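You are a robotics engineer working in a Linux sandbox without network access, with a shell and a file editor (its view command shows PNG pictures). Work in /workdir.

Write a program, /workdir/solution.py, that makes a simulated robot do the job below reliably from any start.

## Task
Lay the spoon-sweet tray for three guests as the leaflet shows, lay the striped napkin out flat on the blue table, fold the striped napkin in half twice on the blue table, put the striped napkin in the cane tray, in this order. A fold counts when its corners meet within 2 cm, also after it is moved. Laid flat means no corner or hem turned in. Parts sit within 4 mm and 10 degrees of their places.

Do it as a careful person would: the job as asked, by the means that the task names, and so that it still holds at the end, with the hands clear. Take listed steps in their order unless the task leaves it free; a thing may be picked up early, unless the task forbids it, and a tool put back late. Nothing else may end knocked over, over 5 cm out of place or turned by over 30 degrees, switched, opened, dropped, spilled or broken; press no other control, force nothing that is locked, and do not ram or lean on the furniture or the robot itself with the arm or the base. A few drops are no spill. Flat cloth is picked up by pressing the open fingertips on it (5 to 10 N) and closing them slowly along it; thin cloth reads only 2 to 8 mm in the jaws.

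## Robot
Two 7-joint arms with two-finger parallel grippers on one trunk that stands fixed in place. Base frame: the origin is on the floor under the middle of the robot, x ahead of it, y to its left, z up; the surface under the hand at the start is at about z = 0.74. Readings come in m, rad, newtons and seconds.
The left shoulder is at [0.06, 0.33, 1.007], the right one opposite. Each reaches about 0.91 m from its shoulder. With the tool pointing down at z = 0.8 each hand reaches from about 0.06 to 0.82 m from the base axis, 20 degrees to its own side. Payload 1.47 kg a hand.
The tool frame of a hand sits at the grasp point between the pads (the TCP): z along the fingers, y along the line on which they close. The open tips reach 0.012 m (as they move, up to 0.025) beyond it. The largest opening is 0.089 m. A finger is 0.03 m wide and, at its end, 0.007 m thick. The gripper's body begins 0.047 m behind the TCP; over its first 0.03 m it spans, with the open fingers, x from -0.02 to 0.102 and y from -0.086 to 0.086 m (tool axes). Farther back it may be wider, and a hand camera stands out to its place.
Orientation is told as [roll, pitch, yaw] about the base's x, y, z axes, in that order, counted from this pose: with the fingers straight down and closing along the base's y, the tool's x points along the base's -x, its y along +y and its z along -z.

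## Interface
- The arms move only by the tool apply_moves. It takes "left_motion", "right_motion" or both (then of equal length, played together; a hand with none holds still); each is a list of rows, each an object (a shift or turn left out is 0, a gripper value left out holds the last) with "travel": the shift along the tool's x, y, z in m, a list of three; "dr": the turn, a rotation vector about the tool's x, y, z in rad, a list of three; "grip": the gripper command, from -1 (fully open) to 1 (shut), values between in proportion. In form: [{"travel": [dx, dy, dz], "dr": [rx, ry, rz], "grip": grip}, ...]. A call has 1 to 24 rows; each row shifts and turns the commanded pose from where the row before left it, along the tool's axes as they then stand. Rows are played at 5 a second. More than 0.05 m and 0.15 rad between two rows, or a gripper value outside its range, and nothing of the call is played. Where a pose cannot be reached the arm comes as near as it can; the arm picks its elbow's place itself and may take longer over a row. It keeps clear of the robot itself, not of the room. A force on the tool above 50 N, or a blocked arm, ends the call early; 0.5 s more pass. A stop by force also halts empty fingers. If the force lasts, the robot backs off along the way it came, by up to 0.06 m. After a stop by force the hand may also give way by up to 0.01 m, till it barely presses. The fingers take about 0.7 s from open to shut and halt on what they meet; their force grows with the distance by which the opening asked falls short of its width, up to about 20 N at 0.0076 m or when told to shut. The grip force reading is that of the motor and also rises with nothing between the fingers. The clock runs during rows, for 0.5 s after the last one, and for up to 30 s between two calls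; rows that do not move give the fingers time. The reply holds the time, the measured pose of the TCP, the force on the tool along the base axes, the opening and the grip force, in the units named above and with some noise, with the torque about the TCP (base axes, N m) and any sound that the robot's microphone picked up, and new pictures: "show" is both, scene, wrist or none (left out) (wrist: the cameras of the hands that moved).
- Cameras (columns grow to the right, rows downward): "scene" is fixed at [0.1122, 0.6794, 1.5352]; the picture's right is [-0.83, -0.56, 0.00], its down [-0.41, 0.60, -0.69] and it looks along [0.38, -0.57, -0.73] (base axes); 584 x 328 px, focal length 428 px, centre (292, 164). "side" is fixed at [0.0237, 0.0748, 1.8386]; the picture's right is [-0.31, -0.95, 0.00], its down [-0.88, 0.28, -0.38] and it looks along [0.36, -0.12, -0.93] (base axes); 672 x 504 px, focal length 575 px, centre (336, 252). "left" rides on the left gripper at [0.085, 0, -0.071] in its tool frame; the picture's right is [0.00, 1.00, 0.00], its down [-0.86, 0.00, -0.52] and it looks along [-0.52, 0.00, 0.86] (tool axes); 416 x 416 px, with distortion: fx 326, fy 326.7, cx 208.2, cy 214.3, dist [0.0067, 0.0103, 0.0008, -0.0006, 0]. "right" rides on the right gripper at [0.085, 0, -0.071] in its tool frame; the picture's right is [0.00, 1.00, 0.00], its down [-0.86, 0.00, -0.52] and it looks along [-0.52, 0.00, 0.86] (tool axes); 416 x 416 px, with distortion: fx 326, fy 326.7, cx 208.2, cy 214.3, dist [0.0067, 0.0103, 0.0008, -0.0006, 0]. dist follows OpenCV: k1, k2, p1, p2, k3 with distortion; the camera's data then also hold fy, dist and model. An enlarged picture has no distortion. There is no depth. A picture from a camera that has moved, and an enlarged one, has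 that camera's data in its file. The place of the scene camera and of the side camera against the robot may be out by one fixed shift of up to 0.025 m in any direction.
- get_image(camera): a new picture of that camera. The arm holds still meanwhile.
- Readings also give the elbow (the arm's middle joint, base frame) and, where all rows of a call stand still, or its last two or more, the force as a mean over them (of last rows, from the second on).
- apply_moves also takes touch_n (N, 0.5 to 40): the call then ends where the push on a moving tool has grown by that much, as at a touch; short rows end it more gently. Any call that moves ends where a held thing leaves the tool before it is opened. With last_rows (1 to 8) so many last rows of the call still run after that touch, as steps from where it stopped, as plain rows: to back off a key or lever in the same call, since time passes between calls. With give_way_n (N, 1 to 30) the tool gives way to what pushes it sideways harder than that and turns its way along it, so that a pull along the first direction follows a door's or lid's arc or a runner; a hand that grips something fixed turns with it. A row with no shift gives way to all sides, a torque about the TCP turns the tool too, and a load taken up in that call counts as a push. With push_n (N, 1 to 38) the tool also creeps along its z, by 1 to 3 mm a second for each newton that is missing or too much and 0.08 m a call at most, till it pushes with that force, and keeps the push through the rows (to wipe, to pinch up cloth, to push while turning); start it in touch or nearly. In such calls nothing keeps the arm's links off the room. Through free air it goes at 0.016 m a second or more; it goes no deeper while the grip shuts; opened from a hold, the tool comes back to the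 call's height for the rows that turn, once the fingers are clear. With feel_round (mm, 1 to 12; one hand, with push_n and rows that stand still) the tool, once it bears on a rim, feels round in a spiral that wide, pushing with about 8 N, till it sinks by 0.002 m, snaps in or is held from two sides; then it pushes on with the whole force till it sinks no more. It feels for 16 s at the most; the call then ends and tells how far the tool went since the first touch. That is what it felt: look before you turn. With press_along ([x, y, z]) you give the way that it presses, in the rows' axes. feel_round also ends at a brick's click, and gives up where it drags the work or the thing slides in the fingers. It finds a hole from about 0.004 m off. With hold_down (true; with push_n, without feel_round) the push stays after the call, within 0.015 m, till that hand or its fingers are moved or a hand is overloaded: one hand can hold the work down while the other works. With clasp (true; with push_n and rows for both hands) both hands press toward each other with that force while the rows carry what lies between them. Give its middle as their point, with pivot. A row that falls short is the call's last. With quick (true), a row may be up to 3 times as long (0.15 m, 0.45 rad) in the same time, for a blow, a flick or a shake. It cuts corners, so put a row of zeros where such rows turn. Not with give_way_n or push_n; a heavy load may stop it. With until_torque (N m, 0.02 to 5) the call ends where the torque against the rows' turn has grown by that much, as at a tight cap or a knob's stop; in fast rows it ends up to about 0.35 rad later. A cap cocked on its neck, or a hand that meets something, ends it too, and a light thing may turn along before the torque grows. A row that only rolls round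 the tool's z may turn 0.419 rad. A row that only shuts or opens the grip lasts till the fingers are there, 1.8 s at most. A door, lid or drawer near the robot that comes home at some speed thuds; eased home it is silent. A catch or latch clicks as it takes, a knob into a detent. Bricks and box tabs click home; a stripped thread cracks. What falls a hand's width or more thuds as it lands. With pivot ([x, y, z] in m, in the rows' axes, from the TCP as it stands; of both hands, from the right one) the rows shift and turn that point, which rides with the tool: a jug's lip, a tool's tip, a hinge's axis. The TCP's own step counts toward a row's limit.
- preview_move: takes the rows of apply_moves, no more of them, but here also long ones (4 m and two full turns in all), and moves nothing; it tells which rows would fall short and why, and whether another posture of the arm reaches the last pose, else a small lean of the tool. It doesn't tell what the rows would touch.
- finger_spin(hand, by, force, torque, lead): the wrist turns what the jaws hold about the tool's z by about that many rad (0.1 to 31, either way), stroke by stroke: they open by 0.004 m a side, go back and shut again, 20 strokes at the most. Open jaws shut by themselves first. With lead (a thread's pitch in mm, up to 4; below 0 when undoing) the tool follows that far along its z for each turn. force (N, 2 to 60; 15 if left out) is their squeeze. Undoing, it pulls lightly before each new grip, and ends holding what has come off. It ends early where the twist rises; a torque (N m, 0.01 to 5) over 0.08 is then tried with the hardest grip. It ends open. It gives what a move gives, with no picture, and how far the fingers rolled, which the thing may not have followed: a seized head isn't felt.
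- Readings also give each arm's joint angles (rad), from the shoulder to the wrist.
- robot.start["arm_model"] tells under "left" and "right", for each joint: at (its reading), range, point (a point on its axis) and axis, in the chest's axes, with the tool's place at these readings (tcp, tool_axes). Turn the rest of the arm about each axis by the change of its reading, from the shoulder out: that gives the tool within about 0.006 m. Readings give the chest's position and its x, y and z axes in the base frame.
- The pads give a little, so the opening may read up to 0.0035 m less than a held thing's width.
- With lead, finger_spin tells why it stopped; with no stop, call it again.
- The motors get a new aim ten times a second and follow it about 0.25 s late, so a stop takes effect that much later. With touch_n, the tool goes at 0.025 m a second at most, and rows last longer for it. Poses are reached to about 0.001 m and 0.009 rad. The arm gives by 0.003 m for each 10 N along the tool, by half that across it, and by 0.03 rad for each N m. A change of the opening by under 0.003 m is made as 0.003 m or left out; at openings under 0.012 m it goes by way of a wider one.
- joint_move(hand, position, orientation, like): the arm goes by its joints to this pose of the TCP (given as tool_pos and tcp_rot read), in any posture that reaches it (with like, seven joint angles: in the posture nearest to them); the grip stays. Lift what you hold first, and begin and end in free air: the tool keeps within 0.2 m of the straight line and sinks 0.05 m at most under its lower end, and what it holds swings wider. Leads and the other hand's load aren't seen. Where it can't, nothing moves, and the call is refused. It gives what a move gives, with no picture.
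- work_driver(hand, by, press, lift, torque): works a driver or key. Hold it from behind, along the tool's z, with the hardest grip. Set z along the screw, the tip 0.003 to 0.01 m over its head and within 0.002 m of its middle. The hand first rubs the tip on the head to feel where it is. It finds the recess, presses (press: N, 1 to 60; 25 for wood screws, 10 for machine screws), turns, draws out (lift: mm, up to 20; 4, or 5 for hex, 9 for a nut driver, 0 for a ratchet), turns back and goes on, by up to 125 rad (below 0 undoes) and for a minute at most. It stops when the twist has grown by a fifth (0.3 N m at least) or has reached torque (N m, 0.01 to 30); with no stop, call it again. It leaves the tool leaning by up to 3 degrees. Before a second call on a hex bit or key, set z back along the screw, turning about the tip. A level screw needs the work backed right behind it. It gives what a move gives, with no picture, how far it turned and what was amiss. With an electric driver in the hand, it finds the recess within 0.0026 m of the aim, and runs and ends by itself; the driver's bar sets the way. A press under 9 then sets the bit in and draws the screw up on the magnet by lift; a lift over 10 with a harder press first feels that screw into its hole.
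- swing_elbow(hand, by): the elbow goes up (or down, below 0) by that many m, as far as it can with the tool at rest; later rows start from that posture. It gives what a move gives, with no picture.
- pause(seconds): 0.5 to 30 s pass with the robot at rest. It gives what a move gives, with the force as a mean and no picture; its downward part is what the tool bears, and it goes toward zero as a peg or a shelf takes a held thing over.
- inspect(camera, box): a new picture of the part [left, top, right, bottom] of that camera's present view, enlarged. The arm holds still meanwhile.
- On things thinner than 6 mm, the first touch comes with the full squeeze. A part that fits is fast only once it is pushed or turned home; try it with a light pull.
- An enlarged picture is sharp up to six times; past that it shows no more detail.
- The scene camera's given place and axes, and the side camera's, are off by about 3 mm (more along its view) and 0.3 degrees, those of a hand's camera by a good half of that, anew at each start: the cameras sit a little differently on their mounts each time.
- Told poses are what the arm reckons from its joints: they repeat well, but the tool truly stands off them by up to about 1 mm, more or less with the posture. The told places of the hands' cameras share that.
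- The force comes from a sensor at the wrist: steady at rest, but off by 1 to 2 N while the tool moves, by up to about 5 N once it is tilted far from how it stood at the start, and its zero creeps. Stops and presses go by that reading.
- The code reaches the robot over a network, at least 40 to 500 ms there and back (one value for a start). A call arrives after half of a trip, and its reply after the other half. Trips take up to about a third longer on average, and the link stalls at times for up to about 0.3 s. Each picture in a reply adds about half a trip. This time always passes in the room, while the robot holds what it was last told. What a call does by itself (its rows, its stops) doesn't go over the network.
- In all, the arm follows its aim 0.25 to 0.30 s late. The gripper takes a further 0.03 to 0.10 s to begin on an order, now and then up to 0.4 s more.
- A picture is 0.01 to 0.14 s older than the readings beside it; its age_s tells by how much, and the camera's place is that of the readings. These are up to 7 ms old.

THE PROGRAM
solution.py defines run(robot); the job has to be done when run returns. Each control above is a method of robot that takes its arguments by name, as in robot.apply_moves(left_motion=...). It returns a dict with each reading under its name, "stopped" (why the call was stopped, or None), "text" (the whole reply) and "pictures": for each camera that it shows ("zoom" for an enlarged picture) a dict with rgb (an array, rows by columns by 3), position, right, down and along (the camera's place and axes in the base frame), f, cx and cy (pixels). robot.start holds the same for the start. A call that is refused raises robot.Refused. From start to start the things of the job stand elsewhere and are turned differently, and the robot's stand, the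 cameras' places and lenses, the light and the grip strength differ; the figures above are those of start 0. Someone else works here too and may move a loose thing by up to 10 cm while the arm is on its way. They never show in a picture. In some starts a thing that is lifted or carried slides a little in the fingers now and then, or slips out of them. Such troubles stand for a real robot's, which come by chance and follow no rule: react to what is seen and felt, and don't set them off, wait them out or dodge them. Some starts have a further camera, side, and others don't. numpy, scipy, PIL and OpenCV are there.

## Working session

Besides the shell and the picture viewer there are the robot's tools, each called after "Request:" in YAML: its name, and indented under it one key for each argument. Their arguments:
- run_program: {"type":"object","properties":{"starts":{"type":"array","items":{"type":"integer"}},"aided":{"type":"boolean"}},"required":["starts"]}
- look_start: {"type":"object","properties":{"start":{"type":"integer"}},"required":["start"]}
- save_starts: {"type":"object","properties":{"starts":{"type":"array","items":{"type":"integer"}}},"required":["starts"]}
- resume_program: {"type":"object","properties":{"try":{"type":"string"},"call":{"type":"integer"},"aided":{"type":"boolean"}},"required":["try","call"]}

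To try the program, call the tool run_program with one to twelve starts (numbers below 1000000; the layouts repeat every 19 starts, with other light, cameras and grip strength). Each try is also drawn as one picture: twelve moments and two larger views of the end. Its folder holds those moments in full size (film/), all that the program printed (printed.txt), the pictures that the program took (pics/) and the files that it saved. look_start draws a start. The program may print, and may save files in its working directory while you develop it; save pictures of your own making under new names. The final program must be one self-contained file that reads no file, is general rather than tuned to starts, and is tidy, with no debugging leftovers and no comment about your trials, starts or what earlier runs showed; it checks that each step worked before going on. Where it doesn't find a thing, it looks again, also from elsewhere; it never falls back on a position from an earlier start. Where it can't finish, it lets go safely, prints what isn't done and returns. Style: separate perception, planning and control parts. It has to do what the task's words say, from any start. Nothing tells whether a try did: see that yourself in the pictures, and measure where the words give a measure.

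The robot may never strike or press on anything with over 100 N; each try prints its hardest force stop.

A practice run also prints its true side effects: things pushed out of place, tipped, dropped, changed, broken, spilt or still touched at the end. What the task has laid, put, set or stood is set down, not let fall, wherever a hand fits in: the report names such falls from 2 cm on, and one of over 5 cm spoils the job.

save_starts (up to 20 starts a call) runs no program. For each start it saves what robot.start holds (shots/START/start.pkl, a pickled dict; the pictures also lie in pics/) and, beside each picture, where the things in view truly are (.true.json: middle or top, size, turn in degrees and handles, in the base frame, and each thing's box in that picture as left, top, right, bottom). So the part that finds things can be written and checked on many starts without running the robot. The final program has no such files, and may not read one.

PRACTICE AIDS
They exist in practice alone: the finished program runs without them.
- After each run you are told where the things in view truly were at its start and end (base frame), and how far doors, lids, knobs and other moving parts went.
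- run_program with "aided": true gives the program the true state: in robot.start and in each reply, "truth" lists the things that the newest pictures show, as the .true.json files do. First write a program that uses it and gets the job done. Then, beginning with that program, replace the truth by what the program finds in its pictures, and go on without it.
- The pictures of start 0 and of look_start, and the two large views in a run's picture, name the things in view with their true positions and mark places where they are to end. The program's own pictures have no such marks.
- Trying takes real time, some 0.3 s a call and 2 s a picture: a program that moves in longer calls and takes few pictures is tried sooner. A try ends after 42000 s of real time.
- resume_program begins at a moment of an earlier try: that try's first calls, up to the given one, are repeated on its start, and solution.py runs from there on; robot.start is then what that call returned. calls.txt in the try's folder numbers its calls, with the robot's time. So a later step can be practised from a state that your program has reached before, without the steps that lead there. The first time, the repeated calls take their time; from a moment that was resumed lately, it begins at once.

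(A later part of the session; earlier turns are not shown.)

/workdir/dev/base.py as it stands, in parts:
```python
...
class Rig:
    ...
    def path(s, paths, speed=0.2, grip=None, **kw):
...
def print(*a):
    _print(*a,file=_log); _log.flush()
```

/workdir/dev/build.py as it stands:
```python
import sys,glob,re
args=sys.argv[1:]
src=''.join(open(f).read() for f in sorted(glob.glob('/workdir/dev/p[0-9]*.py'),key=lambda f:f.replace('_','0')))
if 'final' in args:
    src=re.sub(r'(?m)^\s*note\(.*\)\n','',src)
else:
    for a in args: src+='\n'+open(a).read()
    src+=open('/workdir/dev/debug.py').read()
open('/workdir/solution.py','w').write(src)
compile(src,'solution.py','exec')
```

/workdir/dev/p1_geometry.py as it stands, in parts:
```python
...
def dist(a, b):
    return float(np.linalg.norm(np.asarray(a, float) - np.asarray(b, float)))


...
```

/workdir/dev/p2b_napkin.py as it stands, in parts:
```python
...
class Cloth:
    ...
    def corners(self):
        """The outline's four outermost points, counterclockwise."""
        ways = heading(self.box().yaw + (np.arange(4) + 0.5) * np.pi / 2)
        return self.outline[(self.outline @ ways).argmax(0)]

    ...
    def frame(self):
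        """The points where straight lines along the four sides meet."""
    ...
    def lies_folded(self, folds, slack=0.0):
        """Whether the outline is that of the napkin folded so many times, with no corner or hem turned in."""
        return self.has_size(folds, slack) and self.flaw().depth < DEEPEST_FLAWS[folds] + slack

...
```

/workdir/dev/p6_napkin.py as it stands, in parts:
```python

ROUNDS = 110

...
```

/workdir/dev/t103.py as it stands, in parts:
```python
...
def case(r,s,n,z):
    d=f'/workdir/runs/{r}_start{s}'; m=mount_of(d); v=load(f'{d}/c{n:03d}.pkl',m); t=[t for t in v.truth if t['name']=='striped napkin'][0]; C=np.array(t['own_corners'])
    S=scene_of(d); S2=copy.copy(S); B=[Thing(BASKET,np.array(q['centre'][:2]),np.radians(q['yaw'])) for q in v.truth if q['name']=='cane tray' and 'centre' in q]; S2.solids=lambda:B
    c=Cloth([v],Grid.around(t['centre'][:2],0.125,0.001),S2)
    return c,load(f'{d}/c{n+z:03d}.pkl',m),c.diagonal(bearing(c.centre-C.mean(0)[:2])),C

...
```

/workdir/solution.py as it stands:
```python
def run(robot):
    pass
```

```bash
cd /workdir/dev; cat p1_geometry.py; sed -n 1,330p p2_perception.py
```

```text
"""Lays the spoon-sweet tray, then spreads, folds and stows the striped napkin."""
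import copy
import itertools
from dataclasses import dataclass, field, replace

import cv2
import numpy as np
from scipy import ndimage, optimize
from scipy.spatial.transform import Rotation

# ======================================================================================
# Geometry
# ======================================================================================

TABLE_Z = 0.74
HANDS = ("left", "right")
SIDE = {"left": 1, "right": -1}
SHOULDER = {"left": np.array([0.06, 0.33, 1.007]), "right": np.array([0.06, -0.33, 1.007])}
STAND_FRONT, STAND_END = 0.162, -0.465
TOOL_DOWN = np.diag([-1.0, 1.0, -1.0])
CAMERA_AT = np.array([0.085, 0.0, -0.071])
CAMERA_PITCH = 0.543
MAX_OPENING = 0.0887
UP = np.array([0.0, 0.0, 1.0])


class Trouble(Exception):
    """A step that cannot be completed."""


def wrap(angle, period=2 * np.pi):
    return (angle + period / 2) % period - period / 2


def unit(v):
    v = np.asarray(v, float)
    return v / max(np.linalg.norm(v), 1e-12)


def heading(angle):
    return np.array([np.cos(angle), np.sin(angle)])


def bearing(v):
    return float(np.arctan2(v[1], v[0]))


def turn2(angle):
    c, s = np.cos(angle), np.sin(angle)
    return np.array([[c, -s], [s, c]])


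def dist(a, b):
    return float(np.linalg.norm(np.asarray(a, float) - np.asarray(b, float)))


def patch(xs, ys):
    return np.array(list(itertools.product(np.atleast_1d(xs), np.atleast_1d(ys))))


def lifted(xy, height):
    """Table points raised to a height over the table top."""
    xy = np.asarray(xy, float)[..., :2]
    z = np.broadcast_to(TABLE_Z + np.asarray(height, float), xy.shape[:-1])
    return np.concatenate([xy, z[..., None]], -1)


def rotation(vector):
    return cv2.Rodrigues(np.asarray(vector, float))[0]


class Pose:
    """A tool pose: place, turn about the vertical, and the way the fingers lean from straight down."""

    def __init__(self, p, yaw=0.0, lean=(0.0, 0.0)):
        self.p, self.yaw, self.lean = np.array(p, float), float(yaw), np.array(lean, float)
        self.R = rotation([self.lean[1], -self.lean[0], 0.0]) @ rotation([0.0, 0.0, self.yaw]) @ TOOL_DOWN

    @staticmethod
    def from_axes(p, R, near_yaw):
        z = R[:, 2]
        lean = unit(z[:2]) * np.arctan2(np.hypot(z[0], z[1]), -z[2])
        upright = rotation([lean[1], -lean[0], 0.0]).T @ R @ TOOL_DOWN
        return Pose(p, near_yaw + wrap(bearing(upright[:, 0]) - near_yaw), lean)

    @property
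    def xy(self):
        return self.p[:2]

    @property
    def height(self):
        return self.p[2] - TABLE_Z

    def at(self, p):
        return Pose(p, self.yaw, self.lean)

    def moved(self, xy=(0.0, 0.0), up=0.0):
        return self.at(self.p + [xy[0], xy[1], up])

    def at_height(self, height):
        return self.at(lifted(self.p, height))

    def mix(self, other, t):
        return Pose(self.p + (other.p - self.p) * t, self.yaw + (other.yaw - self.yaw) * t,
                    self.lean + (other.lean - self.lean) * t)


def arm_links(hand, pose):
    """With the elbow up: the wrist's place from the shoulder, and the ways of the forearm and of the link after it."""
    z = pose.R[:, 2]
    flange = pose.p - 0.247 * z - SHOULDER[hand]
    out = unit([flange[0], flange[1], 0.0])
    link = unit(out - (out @ z) * z)
    for _ in range(4):
        wrist = flange - 0.076 * link
        span = np.linalg.norm(wrist)
        ahead = wrist / span
        upward = unit(UP - ahead[2] * ahead)
        dip = np.arccos(np.clip((0.3512 ** 2 + span ** 2 - 0.2977 ** 2) / (2 * 0.3512 * span), -1, 1)) + 0.2225
        forearm = np.cos(dip) * ahead - np.sin(dip) * upward
        link = unit(forearm - (forearm @ z) * z)
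    return wrist, forearm, link


def arm_posture(hand, pose):
    """The distance from shoulder to wrist, the wrist's bend, and the tool's turn on the wrist."""
    wrist, forearm, link = arm_links(hand, pose)
    bend = np.arccos(np.clip(forearm @ pose.R[:, 2], -1, 1)) * np.sign(link[:2] @ wrist[:2])
    turn = np.arctan2(link @ -pose.R[:, 1], link @ -pose.R[:, 0]) % (2 * np.pi)
    return np.linalg.norm(wrist), bend, turn


def arms_apart(poses):
    """The room between the two arms, from the shoulders to the hands' cameras."""
    points, radii = [], np.array([0.115, 0.1, 0.09] + [0.055] * 7 + [0.05, 0.045, 0.025])
    for hand in HANDS:
        pose, (wrist, forearm, _) = poses[hand], arm_links(hand, poses[hand])
        points.append(np.vstack([SHOULDER[hand] + np.outer((0.0, 0.33, 0.66), wrist - 0.28 * forearm),
                                 SHOULDER[hand] + wrist - np.outer((0.28, 0.21, 0.14, 0.07, 0.0), forearm),
                                 pose.p - np.outer((0.247, 0.18, 0.12, 0.07), pose.R[:, 2]), pose.p + pose.R @ CAMERA_AT]))
    return (np.linalg.norm(points[0][:, None] - points[1], axis=-1) - radii[:, None] - radii).min()


def reach_margin(hand, pose):
    """Positive where the arm takes the pose with room to spare; roughly in metres."""
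    span, bend, turn = arm_posture(hand, pose)
    return min(0.638 - span, span - 0.165, 0.1 * (bend - 0.2), 0.1 * (np.pi - 0.2 - abs(turn - np.pi)))


def wound(hand, pose):
    """The same pose, with its yaw counted on the branch that the wrist's last joint can follow."""
    ahead = bearing(pose.p - 0.2 * pose.R[:, 2] - SHOULDER[hand])
    near = ahead + arm_posture(hand, pose)[2]
    return Pose(pose.p, near + wrap(pose.yaw - near), pose.lean)


def viewing_pose(target, distance, yaw, slant, row=0.0):
    """The tool pose whose camera sees a point from that distance, `slant` off the vertical toward `yaw`,
    `row` rad above the picture's middle."""
    pose = Pose([0, 0, 0], yaw, heading(yaw) * (slant + row - CAMERA_PITCH))
    sight = np.append(heading(yaw) * np.sin(slant), -np.cos(slant))
    return pose.at(np.asarray(target, float) - distance * sight - pose.R @ CAMERA_AT)


def tip_length(opening):
    """How far the fingertips reach beyond the TCP."""
    return float(np.interp(opening, [0.0, 0.02, 0.04, 0.05, 0.062, 0.075, MAX_OPENING],
                           [0.0248, 0.025, 0.024, 0.0228, 0.0208, 0.0175, 0.012]))


# ======================================================================================
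# Perception
# ======================================================================================

BRIGHTNESS = np.array([1.0, 1.0, 1.0]) / 3
WARMTH = np.array([1.0, 0.0, -1.0])
TABLE_TINT = np.array([-0.27, 0.0, 0.03])


class View:
    """A hand camera's picture in log colours, with the table's colour as zero.
    `tint` stands in for that colour where the picture shows too little of the table."""

    def __init__(self, picture, hand, tool, opening, mount, tint=TABLE_TINT):
        self.picture, self.hand, self.tool = picture, hand, tool
        self.remount(mount)
        rgb = np.log(picture["rgb"].astype(np.float32) + 8)
        self.clear = np.ones(rgb.shape[:2], np.uint8)
        for side in (-1, 1):
            self.hide(tool.p + finger_corners(opening, side) @ tool.R.T)
        teal = rgb[..., 1] - rgb[..., 0]
        blue = (teal > 0.08) & (rgb[..., 2] - rgb[..., 0] > -0.08) & (self.clear > 0)
        if blue.sum() > 2000:
            table = np.median(rgb[blue & (teal > np.percentile(teal[blue], 75) - 0.08)], 0)
        else:
            table = np.median(rgb[..., 1]) + tint
        self.colour, self.tint = (rgb - table).astype(np.float32), table - table[1]

    def remount(self, mount):
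        """Corrects the told camera place by a shift and a turn in the camera's own axes."""
        told = np.array([self.picture[axis] for axis in ("right", "down", "along")]).T
        self.eye = np.array(self.picture["position"]) + told @ mount[:3]
        self.axes = told @ rotation(mount[3:])

    def project(self, points):
        """Pixel columns and rows of points; far outside the picture for points behind the camera."""
        p = self.picture
        local = (np.asarray(points, float) - self.eye) @ self.axes
        depth = np.maximum(local[..., 2], 1e-3)
        x, y = local[..., 0] / depth, local[..., 1] / depth
        k1, k2, p1, p2, _ = p.get("dist", np.zeros(5))
        r2 = np.minimum(x * x + y * y, 1.5)
        gain = 1 + k1 * r2 + k2 * r2 * r2
        x, y = x * gain + 2 * p1 * x * y + p2 * (r2 + 2 * x * x), y * gain + p1 * (r2 + 2 * y * y) + 2 * p2 * x * y
        uv = np.stack([p["cx"] + p["f"] * x, p["cy"] + p.get("fy", p["f"]) * y], -1) - 0.5
        return np.where(local[..., 2:] > 1e-3, np.clip(uv, -5000, 5000), -5000)

    def square_round(self, points):
        """A square part of the picture that holds these points, as left, top, right and bottom."""
        uv, size = self.project(points), min(self.clear.shape)
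        side = int(min(np.ptp(uv, axis=0).max() + 8, size))
        low = np.clip((uv.min(0) + uv.max(0) - side) / 2, 0, size - side).astype(int)
        return [*low.tolist(), *(low + side).tolist()]

    def hide(self, corners):
        """Marks the part of the picture that a body with these corners covers."""
        corners = corners[(corners - self.eye) @ self.axes[:, 2] > 0.01]
        if len(corners) > 2:
            cv2.fillConvexPoly(self.clear, cv2.convexHull(self.project(corners).round().astype(np.int32)), 0)

    def without(self, things):
        """The same view with all that these things cover hidden."""
        view = copy.copy(self)
        view.clear = self.clear.copy()
        for thing in things:
            view.hide(thing.corners(0.002))
        return view

    def sees(self, points):
        """The share of these points that is in sight."""
        return self.sample(np.reshape(points, (1, -1, 3)))[1].mean()

    def sample(self, points):
        """Colours at a two-dimensional array of points, and where they are in sight."""
        uv = self.project(points).astype(np.float32)
        colour = cv2.remap(self.colour, uv, None, cv2.INTER_LINEAR, borderMode=cv2.BORDER_REPLICATE)
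        return colour, cv2.remap(self.clear, uv, None, cv2.INTER_NEAREST) > 0


def finger_corners(opening, side):
    tip = tip_length(opening)
    return np.array([[x, side * (opening / 2 + y), tip - z] for x in (-0.017, 0.017)
                     for y, z in ((-0.001, -0.002), (0.009, -0.002), (-0.001, 0.045), (0.03, 0.045))])


@dataclass
class Edge:
    """A level edge of a thing, in the thing's frame. `contrast` weighs the colours so that they rise outward.
    An edge that tops a `wall` is sharp only where that wall faces away from the camera."""
    points: np.ndarray
    normals: np.ndarray
    contrast: np.ndarray
    height: float
    wall: bool = False


def rings(circles, contrast, height, count=32):
    normals = heading(np.arange(count) * 2 * np.pi / count).T
    return Edge(np.vstack([np.array([x, y]) + r * normals for x, y, r in circles]),
                np.tile(normals, (len(circles), 1)), np.array(contrast), height)


def frames(centres, half, contrast, height, spacing, wall=False):
    points, normals = [], []
    for centre, axis, side in itertools.product(centres, (0, 1), (-1, 1)):
        normal = side * np.eye(2)[axis]
        count = max(2, round(2 * half[1 - axis] / spacing))
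        for along in np.linspace(-1, 1, count + 2)[1:-1] * half[1 - axis]:
            points.append(np.array(centre) + normal * half[axis] + np.eye(2)[1 - axis] * along)
            normals.append(normal)
    return Edge(np.array(points), np.array(normals), np.array(contrast), height, wall)


def lines(stretches, contrast, height):
    """An edge of straight stretches, each with its middle, its normal and half of its length."""
    points = [np.add(middle, turn2(np.pi / 2) @ normal * along) for middle, normal, half in stretches
              for along in np.linspace(-half, half, 8)]
    return Edge(np.array(points), np.repeat([normal for _, normal, _ in stretches], 8, 0), np.array(contrast), height)


@dataclass(eq=False)
class Kind:
    """What one kind of thing looks like, and the room it takes: a box with rounded corners."""
    name: str
    half: tuple
    radius: float
    height: float
    warmth: tuple = (0.0, 0.0)
    least_match: float = 0.5
    period: float = 0.0
    edges: list = field(default_factory=list)


@dataclass(eq=False)
class Thing:
    kind: Kind
    xy: np.ndarray
    yaw: float = 0.0
    lift: float = 0.0
    score: float = 0.0

    def outward(self, points):
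        """Points of the thing's frame in the base frame."""
        return self.xy + np.asarray(points) @ turn2(self.yaw).T

    def inward(self, points):
        return (np.asarray(points)[..., :2] - self.xy) @ turn2(self.yaw)

    def gap(self, points):
        """Level distance of points from the thing; below zero inside it."""
        over = np.abs(self.inward(points)) - self.kind.half
        return np.linalg.norm(np.maximum(over, 0), axis=-1) + np.minimum(over.max(-1), 0) - self.kind.radius

    def corners(self, margin=0.0):
        around = heading(np.arange(0.5, 12) * np.pi / 6).T
        outline = self.outward(np.sign(around) * self.kind.half + around * (self.kind.radius + margin))
        return np.vstack([lifted(outline, self.lift + h) for h in (0.0, self.kind.height + margin)])


CORK_TOP, POCKET_FLOOR, RACK_TOP = 0.016, 0.008, 0.042
POCKETS = {"jar": [(0.1, 0.0359)],
           "glass": [(x, 0.0359) for x in (0.025, -0.04, -0.105)],
           "dish": [(x, -0.0341) for x in (0.025, -0.04, -0.105)]}
POCKET_RADIUS = {"jar": 0.0258, "glass": 0.0211, "dish": 0.0191}
SLOTS = [(-0.024, 0.0), (0.0, 0.0), (0.024, 0.0)]
RACK_AT = np.array([0.0991, -0.0357])
LIGHTER, COOLER = np.array([0.5, 0.5, 0.0]), np.array([-0.7, 0.0, 0.7])

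TRAY = Kind("serving tray", (0.145, 0.075), 0.0, 0.022, (0.5, 3.0), 0.3, 2 * np.pi,
            [rings([(*xy, POCKET_RADIUS[name]) for name in POCKETS for xy in POCKETS[name]], LIGHTER, CORK_TOP, count=20),
             frames([(0, 0)], (0.1446, 0.0747), (-0.4, 0.0, 1.0), 0.0208, 0.008, wall=True),
             frames([RACK_AT], (0.0357, 0.0107), (0.0, -1.0, 0.15), RACK_TOP - 0.0004, 0.004),
             frames(RACK_AT + SLOTS, (0.0051, 0.0025), LIGHTER, RACK_TOP, 0.003)])
JAR = Kind("jar", (0, 0), 0.0245, 0.068, (0.7, 3.0), 0.3, 0.0, [rings([(0, 0, 0.0225)], (-0.9, 0.0, 0.1), 0.0675)])
GLASS = Kind("glass", (0, 0), 0.024, 0.075, (-0.25, 0.4), 0.2, 0.0,
             [rings([(0, 0, 0.0218)], -LIGHTER, 0.075), rings([(0, 0, 0.0239)], LIGHTER, 0.075)])
DISH = Kind("dish", (0, 0), 0.029, 0.032, (0.22, 0.95), 0.4, 0.0, [rings([(0, 0, 0.0263)], (-0.9, -0.3, 0.5), 0.0313)])
BLOCK = Kind("fork block", (0.042, 0.022), 0.0, 0.034, (0.6, 3.0), 0.35, np.pi,
             [frames([(0, 0)], (0.042, 0.022), COOLER, 0.0074, 0.003)])
BASKET = Kind("cane tray", (0.095, 0.095), 0.0, 0.022, (0.35, 3.0), 0.5, np.pi / 2,
              [frames([(0, 0)], (0.095, 0.095), COOLER, 0.022, 0.008, wall=True)])
LEAFLET = Kind("leaflet", (0.1, 0.21), 0.0, 0.0, (0.25, 3.0), 0.25, 2 * np.pi,
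               [Edge(np.array([(-0.1, y) for y in np.linspace(-0.205, 0.205, 60)]), np.tile((-1.0, 0.0), (60, 1)),
                     np.array([-0.2, -0.4, -0.4]), 0.002)])
RACK = Kind("rack", (0.036, 0.0105), 0.0, RACK_TOP, period=np.pi,
            edges=[frames([(0, 0)], (0.0357, 0.0107), (0.0, -1.0, 0.15), RACK_TOP - 0.0004, 0.004),
                   frames(SLOTS, (0.0051, 0.0025), LIGHTER, RACK_TOP, 0.003)])
POCKET = {name: Kind("pocket", (0, 0), radius, CORK_TOP, edges=[rings([(0, 0, radius)], LIGHTER, CORK_TOP)])
          for name, radius in POCKET_RADIUS.items()}
FALLEN_GLASS = Kind("fallen glass", (0.0375, 0.022), 0.0, 0.044, least_match=0.09, period=np.pi)
FALLEN_JAR = Kind("fallen jar", (0.034, 0.0245), 0.0, 0.049, (0.2, 3.0), 0.25, 2 * np.pi,
                  [lines([((x, y * 0.0245), (0, y), 0.006) for x in (-0.026, 0.016) for y in (-1, 1)], LIGHTER, 0.0245),
                   lines([((x, 0), (way, 0), 0.014) for x, way in ((-0.016, 1), (0.01, -1), (0.023, 1))], LIGHTER, 0.045)])
FORK = Kind("fork", (0.0, 0.004), 0.0055, 0.104, period=np.pi)
FORK_TOP = Kind("fork top", (0, 0), 0.0055, 0.1, (0.1, 0.9), 0.2, 0.0, [rings([(0, 0, 0.0054)], -1.5 * BRIGHTNESS, 0.0985, 24)])
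FORK_FOOT_IN_BLOCK, FORK_FOOT_IN_RACK, TINES_REACH = 0.008, 0.016, 0.0036
SEATS = [(kind, place) for kind in (JAR, GLASS, DISH) for place in POCKETS[kind.name]]
STOOD_UP = {FALLEN_JAR: JAR, FALLEN_GLASS: GLASS}


class Grid:
    """Square cells over a part of the table; rows run along x."""

    def __init__(self, low, high, cell):
        self.low, self.cell = np.array(low, float), cell
        self.shape = tuple(np.ceil((np.array(high) - low) / cell).astype(int))
        self.xy = self.low + np.moveaxis(np.indices(self.shape), 0, -1) * cell

    @staticmethod
    def around(xy, reach, cell):
        return Grid(np.array(xy) - reach, np.array(xy) + reach, cell)

    def read(self, layer, points):
        index = np.clip(np.round((np.asarray(points)[..., :2] - self.low) / self.cell).astype(int), 0, np.array(self.shape) - 1)
        return layer[index[..., 0], index[..., 1]]


def edge_field(views, grid, edge, lift):
    """The direction of an edge's colour step at each cell, as the mean over the views that see the cell."""
    total, count = np.zeros(grid.shape + (2,), np.float32), np.zeros(grid.shape, np.float32)
    for view in views:
        colour, seen = view.sample(lifted(grid.xy, lift + edge.height))
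        shade = (colour @ edge.contrast).astype(np.float32)
        step = np.stack([cv2.Sobel(shade, -1, 0, 1), cv2.Sobel(shade, -1, 1, 0)], -1) / 4
        seen = cv2.erode(seen.astype(np.uint8), None)
        total += step * (seen / np.sqrt((step ** 2).sum(-1) + 0.12 ** 2))[..., None]
        count += seen
    return total / np.maximum(count, 1)[..., None]


def colour_field(views, grid, height, test):
    """At each cell, the share of the views seeing it in which its colour passes a test."""
    total, count = np.zeros(grid.shape, np.float32), np.zeros(grid.shape, np.float32)
    for view in views:
        colour, seen = view.sample(lifted(grid.xy, height))
        total += seen * test(colour)
        count += seen
    return total / np.maximum(count, 1)


def streak_field(views, grid, heights):
    """How much narrow light streaks run through each cell, and their way as a doubled angle."""
    total, count = np.zeros(grid.shape, np.complex64), np.zeros(grid.shape, np.float32)
    for view in views:
        colour, seen = view.sample(lifted(grid.xy, heights))
        light = cv2.morphologyEx(colour, cv2.MORPH_TOPHAT, cv2.getStructuringElement(cv2.MORPH_ELLIPSE, (11, 11))).min(-1)
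        step = (cv2.Sobel(light, -1, 0, 1) + 1j * cv2.Sobel(light, -1, 1, 0)) / 4
        seen = cv2.erode(seen.astype(np.uint8), None)
        total -= seen * step ** 2 / (np.abs(step) ** 2 + 0.06 ** 2)
        count += seen
    return total / np.maximum(count, 1)


def gather(layer, offsets, weights, cell):
    """At each cell, the weighted mean of a layer at these offsets from it."""
    cells = np.round(offsets / cell).astype(int)
    middle = np.abs(cells).max()
    kernel = np.zeros((2 * middle + 1,) * 2, np.float32)
    np.add.at(kernel, tuple(cells.T + middle), weights / len(cells))
    return cv2.filter2D(layer, -1, kernel, borderType=cv2.BORDER_CONSTANT)


def find(views, kind, grid, ground, count=1, yaws=None, taken=(), lift=0.0):
    """The places on a ground, best first, where a kind's edges and colour match and no `taken` thing stands."""
    edges = kind.edges[:2]
    coolest, warmest = (-3.0, 3.0) if kind is GLASS and lift else kind.warmth
    if yaws is None:
        yaws = np.arange(0, max(kind.period, 1e-6), 1.5 * grid.cell / (np.hypot(*kind.half) + kind.radius))
    fields = [edge_field(views, grid, edge, lift) for edge in edges]
    top = colour_field(views, grid, lift + kind.height, lambda c: (c @ WARMTH > coolest) & (c @ WARMTH < warmest))
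    spots = np.mgrid[-1:1:7j, -1:1:7j].reshape(2, -1).T * (0.7 * np.array(kind.half) + 0.55 * kind.radius)
    best, best_yaw = np.zeros(grid.shape), np.zeros(grid.shape)
    for yaw in yaws:
        turn = turn2(yaw)
        score = sum(gather(steps[..., axis], edge.points @ turn.T, edge.normals @ turn[axis], grid.cell)
                    for edge, steps in zip(edges, fields) for axis in (0, 1)) / len(edges)
        score *= gather(top, spots @ turn.T, 1.0, grid.cell)
        best_yaw[score > best] = yaw
        best = np.maximum(best, score)
    if ground:
        best[ground.gap(grid.xy) > 0.005] = 0
    found = []
    while len(found) < count:
        for thing in (*taken, *found[-1:]):
            best[thing.gap(grid.xy) < 0.7 * (min(kind.half) + kind.radius)] = 0
        cell = np.unravel_index(best.argmax(), grid.shape)
        if best[cell] < kind.least_match * (0.65 if lift else 1):
            break
        found.append(fit(views, Thing(kind, grid.xy[cell], best_yaw[cell], lift)))
    return found


def find_fallen_glass(views, grid, tray, table):
    """Where light streaks run side by side for the length of a glass and no farther, on the table or on the tray."""
    def band(layer, yaw, first, last):
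        return gather(layer, patch(np.arange(first, last, 0.002), np.linspace(-0.02, 0.02, 21)) @ turn2(yaw).T, 1.0, grid.cell)

    gap = tray.gap(grid.xy)
    warm = ndimage.binary_dilation(colour_field(views, grid, 0.022, lambda colour: colour @ WARMTH > 0.5) > 0.3, iterations=3)
    streaks = streak_field(views, grid, 0.022 + CORK_TOP * (gap < 0)) * (table.gap(grid.xy) < -0.005) * ((gap < -0.008) | ~warm)
    best, found = FALLEN_GLASS.least_match, []
    for yaw in np.arange(0, np.pi, np.pi / 36):
        along = (streaks * np.exp(-2j * yaw)).real.astype(np.float32)
        halves = band(along, yaw, -0.035, 0.0), band(along, yaw, 0.001, 0.036)
        beyond = np.maximum(band(along, yaw, -0.075, -0.044), 0) + np.maximum(band(along, yaw, 0.045, 0.076), 0)
        score = (4 * np.minimum(*halves) + sum(halves)) / 6 - beyond / 2
        cell = np.unravel_index(score.argmax(), grid.shape)
        if score[cell] > best:
            best, found = score[cell], [Thing(FALLEN_GLASS, grid.xy[cell], yaw, CORK_TOP * (gap[cell] < 0), 0.8)]
    return found


def sight_edges(view, thing, reach):
    """Looks for the thing's edges within reach of where they should be.
    Gives the model's points, normals and heights, the rays on which they were found, and how many are in sight."""
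    offsets = np.linspace(-reach, reach, 33)
    pixel = dist(view.eye, lifted(thing.xy, thing.lift + thing.kind.height)) / view.picture["f"]
    blur = max(0.6 * pixel / (offsets[1] - offsets[0]), 0.7)
    columns, in_sight = [], 0
    for edge in thing.kind.edges:
        points, normals = thing.outward(edge.points), edge.normals @ turn2(thing.yaw).T
        line = lifted(points[:, None] + offsets[:, None] * normals[:, None], thing.lift + edge.height)
        colour, seen = view.sample(line)
        seen = seen.all(1) & ~(edge.wall & (((view.eye[:2] - points) * normals).sum(1) > 0))
        step = ndimage.gaussian_filter1d(colour @ edge.contrast, blur, axis=1, order=1, mode="nearest")
        peak, rows = step.argmax(1), np.arange(len(points))
        good = seen & (peak > 0) & (peak < len(offsets) - 1) & (step[rows, peak] * blur > 0.015)
        rays = (line[rows, peak] - view.eye) @ view.axes
```

```bash
cd /workdir/dev; sed -n 330,540p p2_perception.py; cat t104.py
```

```text
        rays = (line[rows, peak] - view.eye) @ view.axes
        columns.append([a[good] for a in (edge.points, edge.normals, np.full(len(points), edge.height), rays)])
        in_sight += seen.sum()
    return [np.concatenate(parts) for parts in zip(*columns)], in_sight


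def misfit(view, sighting, thing):
    """How far the sighted edges lie outside the thing's, in pixels."""
    points, normals, heights, rays = sighting
    rays = rays @ view.axes.T
    rays = rays * ((TABLE_Z + thing.lift + heights - view.eye[2]) / rays[:, 2])[:, None]
    off = ((thing.inward(view.eye + rays) - points) * normals).sum(1)
    return off * view.picture["f"] / np.linalg.norm(rays, axis=1)


FREE, UNTURNED = (20, 20, 2), (300, 300, 1000)
MOUNT_TRUST = (2400, 2400, 2400, 1200, 1200, 1200)


def fit(views, guess, reaches=(0.006, 0.003, 0.002), trust=FREE, mount=None):
    """Moves a thing onto its edges in the views; its score is the share of the edge points in sight that agree.
    `trust` weighs the guess's x, y and yaw. With `mount`, the camera's correction is fitted too, in place."""
    def placed(x):
        return Thing(guess.kind, guess.xy + x[:2], guess.yaw + x[2] * (guess.kind.period > 0), guess.lift)

    def misfits(x):
        if mount is not None:
            mount[:] = x[3:]
            for view in views:
                view.remount(mount)
        return np.concatenate([misfit(view, s, placed(x)) for view, (s, _) in zip(views, sightings)])

    def residuals(x, scale):
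        off = misfits(x) / scale
        return np.append(scale * np.sign(off) * np.sqrt(np.log1p(off ** 2)), x * prior)

    x = np.concatenate([np.zeros(3), [] if mount is None else mount])
    prior = np.array(trust + MOUNT_TRUST)[:len(x)]
    for reach in reaches:
        sightings = [sight_edges(view, placed(x), reach) for view in views]
        x = optimize.least_squares(residuals, x, x_scale=1 / prior, args=[max(0.6, 200 * reach)]).x
    thing = placed(x)
    agreeing = (np.abs(misfits(x)) < 1.5).sum()
    thing.score = agreeing / max(sum(n for _, n in sightings), min(40, 0.4 * sum(len(e.points) for e in guess.kind.edges)))
    return thing


def fork_foot(view, foot):
    """Where the foot of a held fork is in the tool's frame, from the streak that its tines make against the table.
    None if there is no such streak, or anything else behind it."""
    grid = Grid((-0.012, -0.008), (0.014, 0.008), 0.0002)
    colour, _ = view.sample(view.tool.p + np.dstack([grid.xy, np.full(grid.shape, foot[2])]) @ view.tool.R.T)
    odd = ndimage.gaussian_filter(np.linalg.norm(colour - np.median(colour, 1, keepdims=True), axis=-1), 1.5)
    ridge, behind = odd[:, 20:-20].max(1), max(odd[:, :12].max(), odd[:, -12:].max(), odd[-10:].max())
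    if behind > 0.17 or ridge[:10].max() < behind + 0.03:
        return None
    faint = np.flatnonzero(ridge > max(behind + 0.02, 0.08))[-1]
    end = np.flatnonzero(ridge > 0.5 * ridge[max(faint - 15, 0):faint + 1].max())[-1]
    return np.array([grid.xy[end, 0, 0] - TINES_REACH, grid.xy[0, odd[max(end - 15, 0):end + 1].sum(0).argmax(), 1], foot[2]])


def box_round(points):
    """The smallest rectangle round points of the table."""
    centre, size, angle = cv2.minAreaRect(points.astype(np.float32))
    return Thing(Kind("box", np.array(size) / 2, 0.0, 0.0), np.array(centre), np.radians(angle))


def is_table(colour):
    return (np.abs(colour @ WARMTH) < 0.22) & (np.abs(colour @ [-0.5, 1.0, -0.5]) < 0.12)


def find_table(views, grid):
    """The table top, as the box around the largest patch of its colour."""
    blue = ndimage.binary_opening(colour_field(views, grid, 0.0, is_table) > 0.7, iterations=3)
    labels, _ = ndimage.label(blue)
    return box_round(grid.xy[labels == np.argmax(np.bincount(labels[blue]))])


class Scene:
    """What is known about the things on the table."""
    AREA, BACK = ((0.12, -0.74), (1.0, 0.82)), ((0.55, -0.45), (1.2, 0.6))

    def __init__(self):
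        self.table = self.tray = self.block = self.basket = self.leaflet = self.napkin = None
        self.loose, self.seated = [], []
        self.forks_in_block, self.forks_in_rack = list(SLOTS), []

    def seat(self, kind, place):
        return Thing(kind, self.tray.outward(place), self.tray.yaw, POCKET_FLOOR)

    def rack(self):
        return Thing(RACK, self.tray.outward(RACK_AT), self.tray.yaw)

    def block_fork(self, slot):
        return Thing(FORK, self.block.outward(slot), self.block.yaw, FORK_FOOT_IN_BLOCK)

    def rack_fork(self, slot):
        return Thing(FORK, self.tray.outward(RACK_AT + slot), self.tray.yaw, FORK_FOOT_IN_RACK)

    def standing(self):
        """The things that stand on the table itself."""
        return [thing for thing in (self.tray, self.basket, self.leaflet, self.block, *self.loose) if thing]

    def upright(self):
        """The parts that can hide something of the tray or the fork block."""
        return (self.loose + [self.seat(*seat) for seat in self.seated]
                + [self.block_fork(slot) for slot in self.forks_in_block if self.block]
                + [self.rack_fork(slot) for slot in self.forks_in_rack])

    def solids(self):
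        """All that a hand has to keep clear of."""
        solids = self.upright() + [thing for thing in (self.tray, self.block, self.basket) if thing]
        if self.tray:
            solids.append(self.rack())
        if self.leaflet:
            solids += [Thing(Kind("leaflet", (0.1 - 0.015 * step, 0.215), 0.0, 0.046 * (step + 1)),
                             self.leaflet.outward((0.015 * step, 0)), self.leaflet.yaw) for step in range(6)]
        return solids

    def missing(self, kind):
        """How many parts of a kind are neither seated nor found elsewhere."""
        kinds = [seat[0] for seat in self.seated] + [STOOD_UP.get(part.kind, part.kind) for part in self.loose]
        return len(POCKETS[kind.name]) - kinds.count(kind)

    def credible(self, part):
        """Tells a true part from a chance likeness and from its picture on the leaflet."""
        return part.score > 0.62 and not (self.leaflet and self.leaflet.gap(part.xy) < 0.03)

    def survey(self, views, strays):
        """Finds all things anew in views from high up, if asked also parts in odd places. Tells whether nothing is missing."""
        def best(kind, cell, count=1, yaws=None):
            return find(views, kind, Grid(*self.AREA, cell), self.table, count, yaws, self.standing())

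        self.table = find_table(views, Grid(*self.AREA, 0.004))
        known, self.loose = (self.tray, self.basket, self.leaflet, self.block), []
        self.tray = self.block = self.basket = self.leaflet = None
        near = None if known[0] is None else known[0].yaw + np.arange(-1, 1, 0.03)
        self.tray = (best(TRAY, 0.003, yaws=near) or known[:1])[0]
        self.basket = (best(BASKET, 0.003) or known[1:2])[0]
        self.leaflet = (find(views, LEAFLET, Grid(*self.BACK, 0.004), None, 1, np.arange(-0.8, 0.8, 0.025), self.standing())
                        or known[2:3])[0]
        near = None if known[3] is None else known[3].yaw + np.arange(-1.5, 1.5, 0.06)
        self.block = (best(BLOCK, 0.002, yaws=near) or known[3:])[0]
        for kind in (JAR, DISH, GLASS):
            found = [part for part in best(kind, 0.0015, self.missing(kind) + 1) if self.credible(part)] if self.missing(kind) else []
            self.loose += found[:self.missing(kind)]
        cloth = Cloth(views, Grid(*self.AREA, 0.002), self)
        self.napkin = cloth.centre if cloth.found else self.napkin
        if not all((self.tray, self.basket, self.block, cloth.found)):
            return False
        for kind in (JAR, DISH, GLASS):
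            if strays and self.missing(kind):
                self.loose += self.stray(views, kind)
        return len(self.loose) + len(self.seated) == len(SEATS)

    def stray(self, views, kind):
        """The likeliest part of a kind that has fallen over or has come to stand on the tray, if there is one."""
        views = [view.without([solid for solid in self.solids() if solid is not self.tray]) for view in views]
        area, tray = Grid(*self.AREA, 0.0015), Grid.around(self.tray.xy, 0.18, 0.0015)
        found = find(views, kind, tray, self.tray, taken=self.upright(), lift=(POCKET_FLOOR + CORK_TOP) / 2)
        if found and min(dist(found[0].xy, self.seat(*seat).xy) for seat in SEATS) < 0.006:
            found = [fit(views, replace(found[0], lift=POCKET_FLOOR))]
        if kind is GLASS:
            found += find_fallen_glass(views, area, self.tray, self.table)
        if kind is JAR:
            found += find(views, FALLEN_JAR, area, self.table, 3, taken=[Thing(NAPKIN, self.napkin)])
            found += find(views, FALLEN_JAR, tray, self.tray, lift=CORK_TOP)
        note('STRAY', [(t.kind.name, t.xy, round(t.yaw, 2), round(t.score, 2)) for t in found])
        return sorted(filter(self.credible, found), key=lambda part: part.score)[-1:]

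    def refresh(self, view, thing, held=(), least_shift=0.0):
        """Brings a thing up to date from a close view, also if it was moved. Tells whether it was found.
        From a view that is too poor for fine work, shifts under `least_shift` are not believed."""
        views = [view.without([other for other in (*self.upright(), *held) if other is not thing])]
        if thing.kind is FALLEN_GLASS:
            found = (find_fallen_glass(views, Grid.around(thing.xy, 0.18, 0.0015), self.tray, self.table) or [replace(thing, score=0)])[0]
        else:
            found = max(fit(views, thing, (0.009, 0.004, 0.002)), fit(views, thing, (0.0025, 0.002)), key=lambda t: t.score)
        if found.score < (0.86 if thing.kind is TRAY else 0.7) and thing.kind not in STOOD_UP:
            yaws = thing.yaw + np.arange(-0.8, 0.8, 0.03) if thing.kind.period else None
            grid = Grid.around(thing.xy, 0.15 + np.hypot(*thing.kind.half), 0.003 if thing.kind.half[0] > 0.05 else 0.0015)
            others = [other for other in self.standing() if other is not thing]
            found = max([found, *find(views, thing.kind, grid, self.table, 1, yaws, others)], key=lambda t: t.score)
        note('   refresh', thing.kind.name, found.xy, found.xy - thing.xy, found.yaw - thing.yaw, found.score)
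        thing.score, seen = found.score, found.score >= (0.3 if thing.kind is FALLEN_JAR else 0.5)
        if seen and dist(found.xy, thing.xy) >= least_shift:
            thing.xy, thing.yaw, thing.lift = found.xy, found.yaw, found.lift
        return seen

    def fork_lean(self, view, slot):
        """How far from its slot, along the rack and across it, a view from above shows the top of a fork."""
        fork = self.rack_fork(slot)
        reach = Thing(Kind("reach", (0.005, 0.007), 0.0, 0.0), fork.xy, fork.yaw)
        tops = find([view], FORK_TOP, Grid.around(fork.xy, 0.022, 0.0005), reach, lift=fork.lift)
        note('LEAN', slot[0], [(1000 * fork.inward(top.xy), top.score) for top in tops])
        return fork.inward(tops[0].xy) if tops else np.zeros(2)

    def align_tray(self, view, landmark, *held):
        """Shifts the tray by what a view shows of one of its pockets or its rack. Tells whether that was seen."""
        found = fit([view.without([*self.upright(), *held])], landmark, (0.006, 0.003, 0.0015), UNTURNED)
        note('   align', (found.xy - landmark.xy) * 1000, found.score)
        if found.score >= 0.65:
            self.tray.xy = self.tray.xy + found.xy - landmark.xy
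        return found.score >= 0.65
from t103 import *
import lib
for k in CASES+[('074',327,644,1),('074',325,743,1),('074',356,722,1)]:
    c,v,inward,C=case(*k); b=c.box(); print(k[1],'E%2.0f'%(1000*max(dist(a,b) for a in C for b in C)),end=' '); lib.note=lambda *a:print(*a,end=' ')
    print(c.lies_smooth(v,b.xy-np.hypot(*b.kind.half)*heading(inward),inward),c.view.square_round(b.corners()) if k[1]==336 else '')
for d in sorted(glob.glob('/workdir/runs/07[24]*')):
    for l in open(d+'/log.txt'):
        if l.startswith('SNAP stowed'):
            v=load(f'{d}/c{int(l.split()[2]):03d}.pkl',mount_of(d)); q=[q for q in v.truth if q['name']=='cane tray' and 'centre' in q][0]; S=Scene(); S.basket=Thing(BASKET,np.array(q['centre'][:2]),np.radians(q['yaw'])); S.solids=lambda:[]
            print(lies_stowed(v,S),d[-3:])
lib.note=lambda *a:0
for d in sorted(glob.glob('/workdir/runs/074*')+glob.glob('/workdir/runs/072*32[21]')):
    n=[int(l.split()[0][1:]) for l in open(d+'/log.txt') if 'pic' in l and 'look<straighten_forks' in l][-1]
    r=pickle.load(open(f'{d}/f{n:03d}_tray.pk','rb')); v=load(f'{d}/c{n:03d}.pkl'); v.eye,v.axes=r['eye'],r['axes']; S=Scene(); S.tray=Thing(TRAY,*r['after'])
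    print(d[-3:],*[np.round(1000*S.fork_lean(v,s),1) for s in SLOTS])
```

```bash
cd /workdir/dev; cat t103.py; cat > t106.py <<'EOF'
# sides of twice-folded napkins against E
from t103 import *
import re,lib
lib.note=lambda *a:0
for d in sorted(glob.glob('/workdir/runs/076*')):
    flag=False
    for l in open(d+'/log.txt'):
        if l.startswith('SNAP shut1'): flag=True
        elif flag and l.startswith('SNAP view'):
            flag=False; n=int(l.split()[2]); c,v,inward,C=case('076',int(d[-3:]),n,1)
            fr,ou=(np.sort(np.linalg.norm(f-np.roll(f,1,0),axis=1)) for f in (c.frame(),c.corners()))
            print(d[-3:],n,'E%2.0f'%(1000*max(dist(a,b) for a in C for b in C)),np.round(1000*np.maximum(fr,ou)),c.lies_folded(2))
EOF
OMP_NUM_THREADS=1 python3 t106.py
```

```text
# top-face test on twice-folded zooms
import re
from lib import *
from t5 import scene_of
def mount_of(d):
    l=[l for l in open(d+'/log.txt') if l.startswith('mount right')]
    return np.array([float(x) for x in re.search(r'\[(.*?)\]',l[-1]).group(1).split()])/1000 if l else np.zeros(6)
CASES=[('074',336,609,1),('074',347,599,1),('074',325,607,1),('074',353,513,1),('074',356,568,1),('074',340,744,1),('074',320,503,1),('074',333,620,1),('074',338,429,1),('074',329,607,1),('074',327,526,1),('074',347,431,1),
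 ('072',322,561,0),('072',312,439,0),('072',321,455,0),('072',326,621,0),('072',328,522,0),('072',312,587,0),('072',311,711,0),('072',324,512,0),('072',334,537,0),('072',316,435,0)]
def case(r,s,n,z):
    d=f'/workdir/runs/{r}_start{s}'; m=mount_of(d); v=load(f'{d}/c{n:03d}.pkl',m); t=[t for t in v.truth if t['name']=='striped napkin'][0]; C=np.array(t['own_corners'])
    S=scene_of(d); S2=copy.copy(S); B=[Thing(BASKET,np.array(q['centre'][:2]),np.radians(q['yaw'])) for q in v.truth if q['name']=='cane tray' and 'centre' in q]; S2.solids=lambda:B
    c=Cloth([v],Grid.around(t['centre'][:2],0.125,0.001),S2)
    return c,load(f'{d}/c{n+z:03d}.pkl',m),c.diagonal(bearing(c.centre-C.mean(0)[:2])),C

if __name__=='__main__':
    T=[]
    for k in CASES+[('074',327,644,1),('074',325,743,1),('074',356,722,1),('074',336,609,0),('074',347,599,0),('074',340,744,0)]:
        c,v,inward,C=case(*k); b=c.box(); o=b.corners()[:,:2]; o=o[(o@heading(inward)).argmin()]
        u=np.arange(-0.005,0.155,0.0005); U=np.stack(np.meshgrid(u,u,indexing='ij'),-1); P=o+U@turn2(inward-np.pi/4).T
        col,seen=v.sample(lifted(P,0.005)); red=col@REDNESS; dep=c.grid.read(c.inside,P); ins=dep>0.002
        face=(dep>0.006)&(U.min(-1)>0.012)&seen; R=red>0.8
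        best=None
        for a in np.r_[np.arange(-.12,.121,.01),np.pi/2+np.arange(-.12,.121,.01)]:
            t=U[face&R]@heading(a); z=np.exp(2j*np.pi*t/0.0485).mean()
            if best is None or abs(z)>abs(best[0]): best=z,a
        z,a=best; ph=np.angle(z)/2/np.pi*0.0485%0.0485; off=np.abs(wrap(U@heading(a)-ph,0.0485))
        err=np.where(R,off-0.0065,0.0065-off)*face
        first=0.026+(ph-0.026)%0.0485; spine=np.percentile((U@heading(a))[dep>0],99)+0.001-first
        g=col[...,0]; beige=(dep>0.003)&~ndimage.binary_dilation(red>0.62,iterations=2); sh=(g-np.median(g[beige]))*beige
        near=np.linalg.norm(U,axis=-1); sm=ndimage.gaussian_filter(sh,2); zone=(near<0.04)&(near>0.01)
        sm4=ndimage.gaussian_filter(sh,5)
        print(k[1],k[3],'E%2.0f'%(1000*max(dist(a,b) for a in C for b in C)),'a%.2f'%a,'misfit>2/3/4: %4.0f %4.0f %4.0f'%tuple((err>e).sum()/4 for e in (.002,.003,.004)),'first %.0f spine %.0f'%(1000*first,1000*spine),
          'dark %.2f %.2f area %3.0f %3.0f'%(sm[zone].min(),sm4[zone].min(),(sm[zone]<-0.15).sum()/4,(sm[zone]<-0.25).sum()/4),'all %.2f'%sm4[face].min(),np.round(2000*b.kind.half))
        im=np.clip(128+300*sh,0,255)[...,None].repeat(3,-1).astype(np.uint8); im[~beige]=(90,40,40); im[R]=(200,40,40); im[~ins]=(30,60,90); im=cv2.resize(im[:100,:100],(200,200))
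        for p in C: cv2.circle(im,tuple((((p[:2]-o)@turn2(inward-np.pi/4)+0.005)/0.00025).astype(int)[::-1].tolist()),2,(0,255,0),-1)
        cv2.putText(im,'%d E%.0f'%(k[1],1000*max(dist(a,b) for a in C for b in C)),(90,190),0,0.45,(255,255,0),1); T.append(im)
    montage(T[:21],7)
323 188 E 9 [138. 140. 140. 142.] True
330 253 E12 [139. 141. 141. 142.] True
331 144 E18 [128. 136. 143. 146.] True
331 242 E17 [137. 138. 143. 147.] True
331 458 E 9 [135. 136. 140. 142.] True
331 583 E17 [131. 137. 144. 148.] True
335 132 E 9 [140. 141. 143. 143.] True
335 260 E11 [138. 140. 141. 145.] True
335 373 E 8 [141. 142. 142. 143.] True
335 478 E22 [140. 141. 145. 151.] False
341 340 E15 [129. 138. 143. 146.] True
341 666 E15 [140. 141. 142. 142.] True
343 402 E25 [138. 139. 141. 146.] True
343 590 E18 [138. 138. 140. 142.] True
343 735 E18 [138. 140. 142. 143.] True
345 220 E16 [136. 141. 143. 144.] True
357 414 E17 [139. 140. 140. 142.] True
357 644 E12 [135. 139. 142. 142.] True
358 146 E15 [138. 141. 142. 142.] True
358 506 E12 [139. 139. 141. 143.] True
370 266 E23 [138. 139. 140. 141.] True
370 459 E10 [138. 140. 140. 142.] True
371 254 E11 [138. 140. 141. 142.] True
371 507 E20 [139. 140. 141. 141.] True
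372 188 E28 [134. 136. 138. 142.] True
```

```bash
cd /workdir/dev; sed -i 's/^ROUNDS = 110/ROUNDS = 52/' p6_napkin.py; (OMP_NUM_THREADS=1 timeout 200 python3 mock.py 2>&1 | tail -4 | cut -c1-200); python3 build.py final; grep -n "note\b\|OPT\|truth\|open(" ../solution.py; wc ../solution.py; python3 -c "import sys; sys.path.insert(0,'/workdir'); import solution"; mkdir -p old/v51; cp p[0-9]*.py ../solution.py old/v51/
```

```text
PINCH r4.0 0.026565307569161534 Style(opening=0.05, push=10, cover=1.0, inset=0.0, turn=0.0)
RIM 0.004 [0.05 0.05]
SITE [ 0.488 -0.096] -1.1102230246251565e-16
ok
1341:    def shift_to_open(self, hand, pose, wider):
1381:        opened = poses[-1].moved(pinch.shift_to_open(hand, poses[-1], WIDER_TO_SPREAD))
2390:        shifts = {hand: pinch.shift_to_open(hand, self.arms.pose(hand), wider) for hand, pinch in carry.pinches.items()}
  2621  15907 136214 ../solution.py
```

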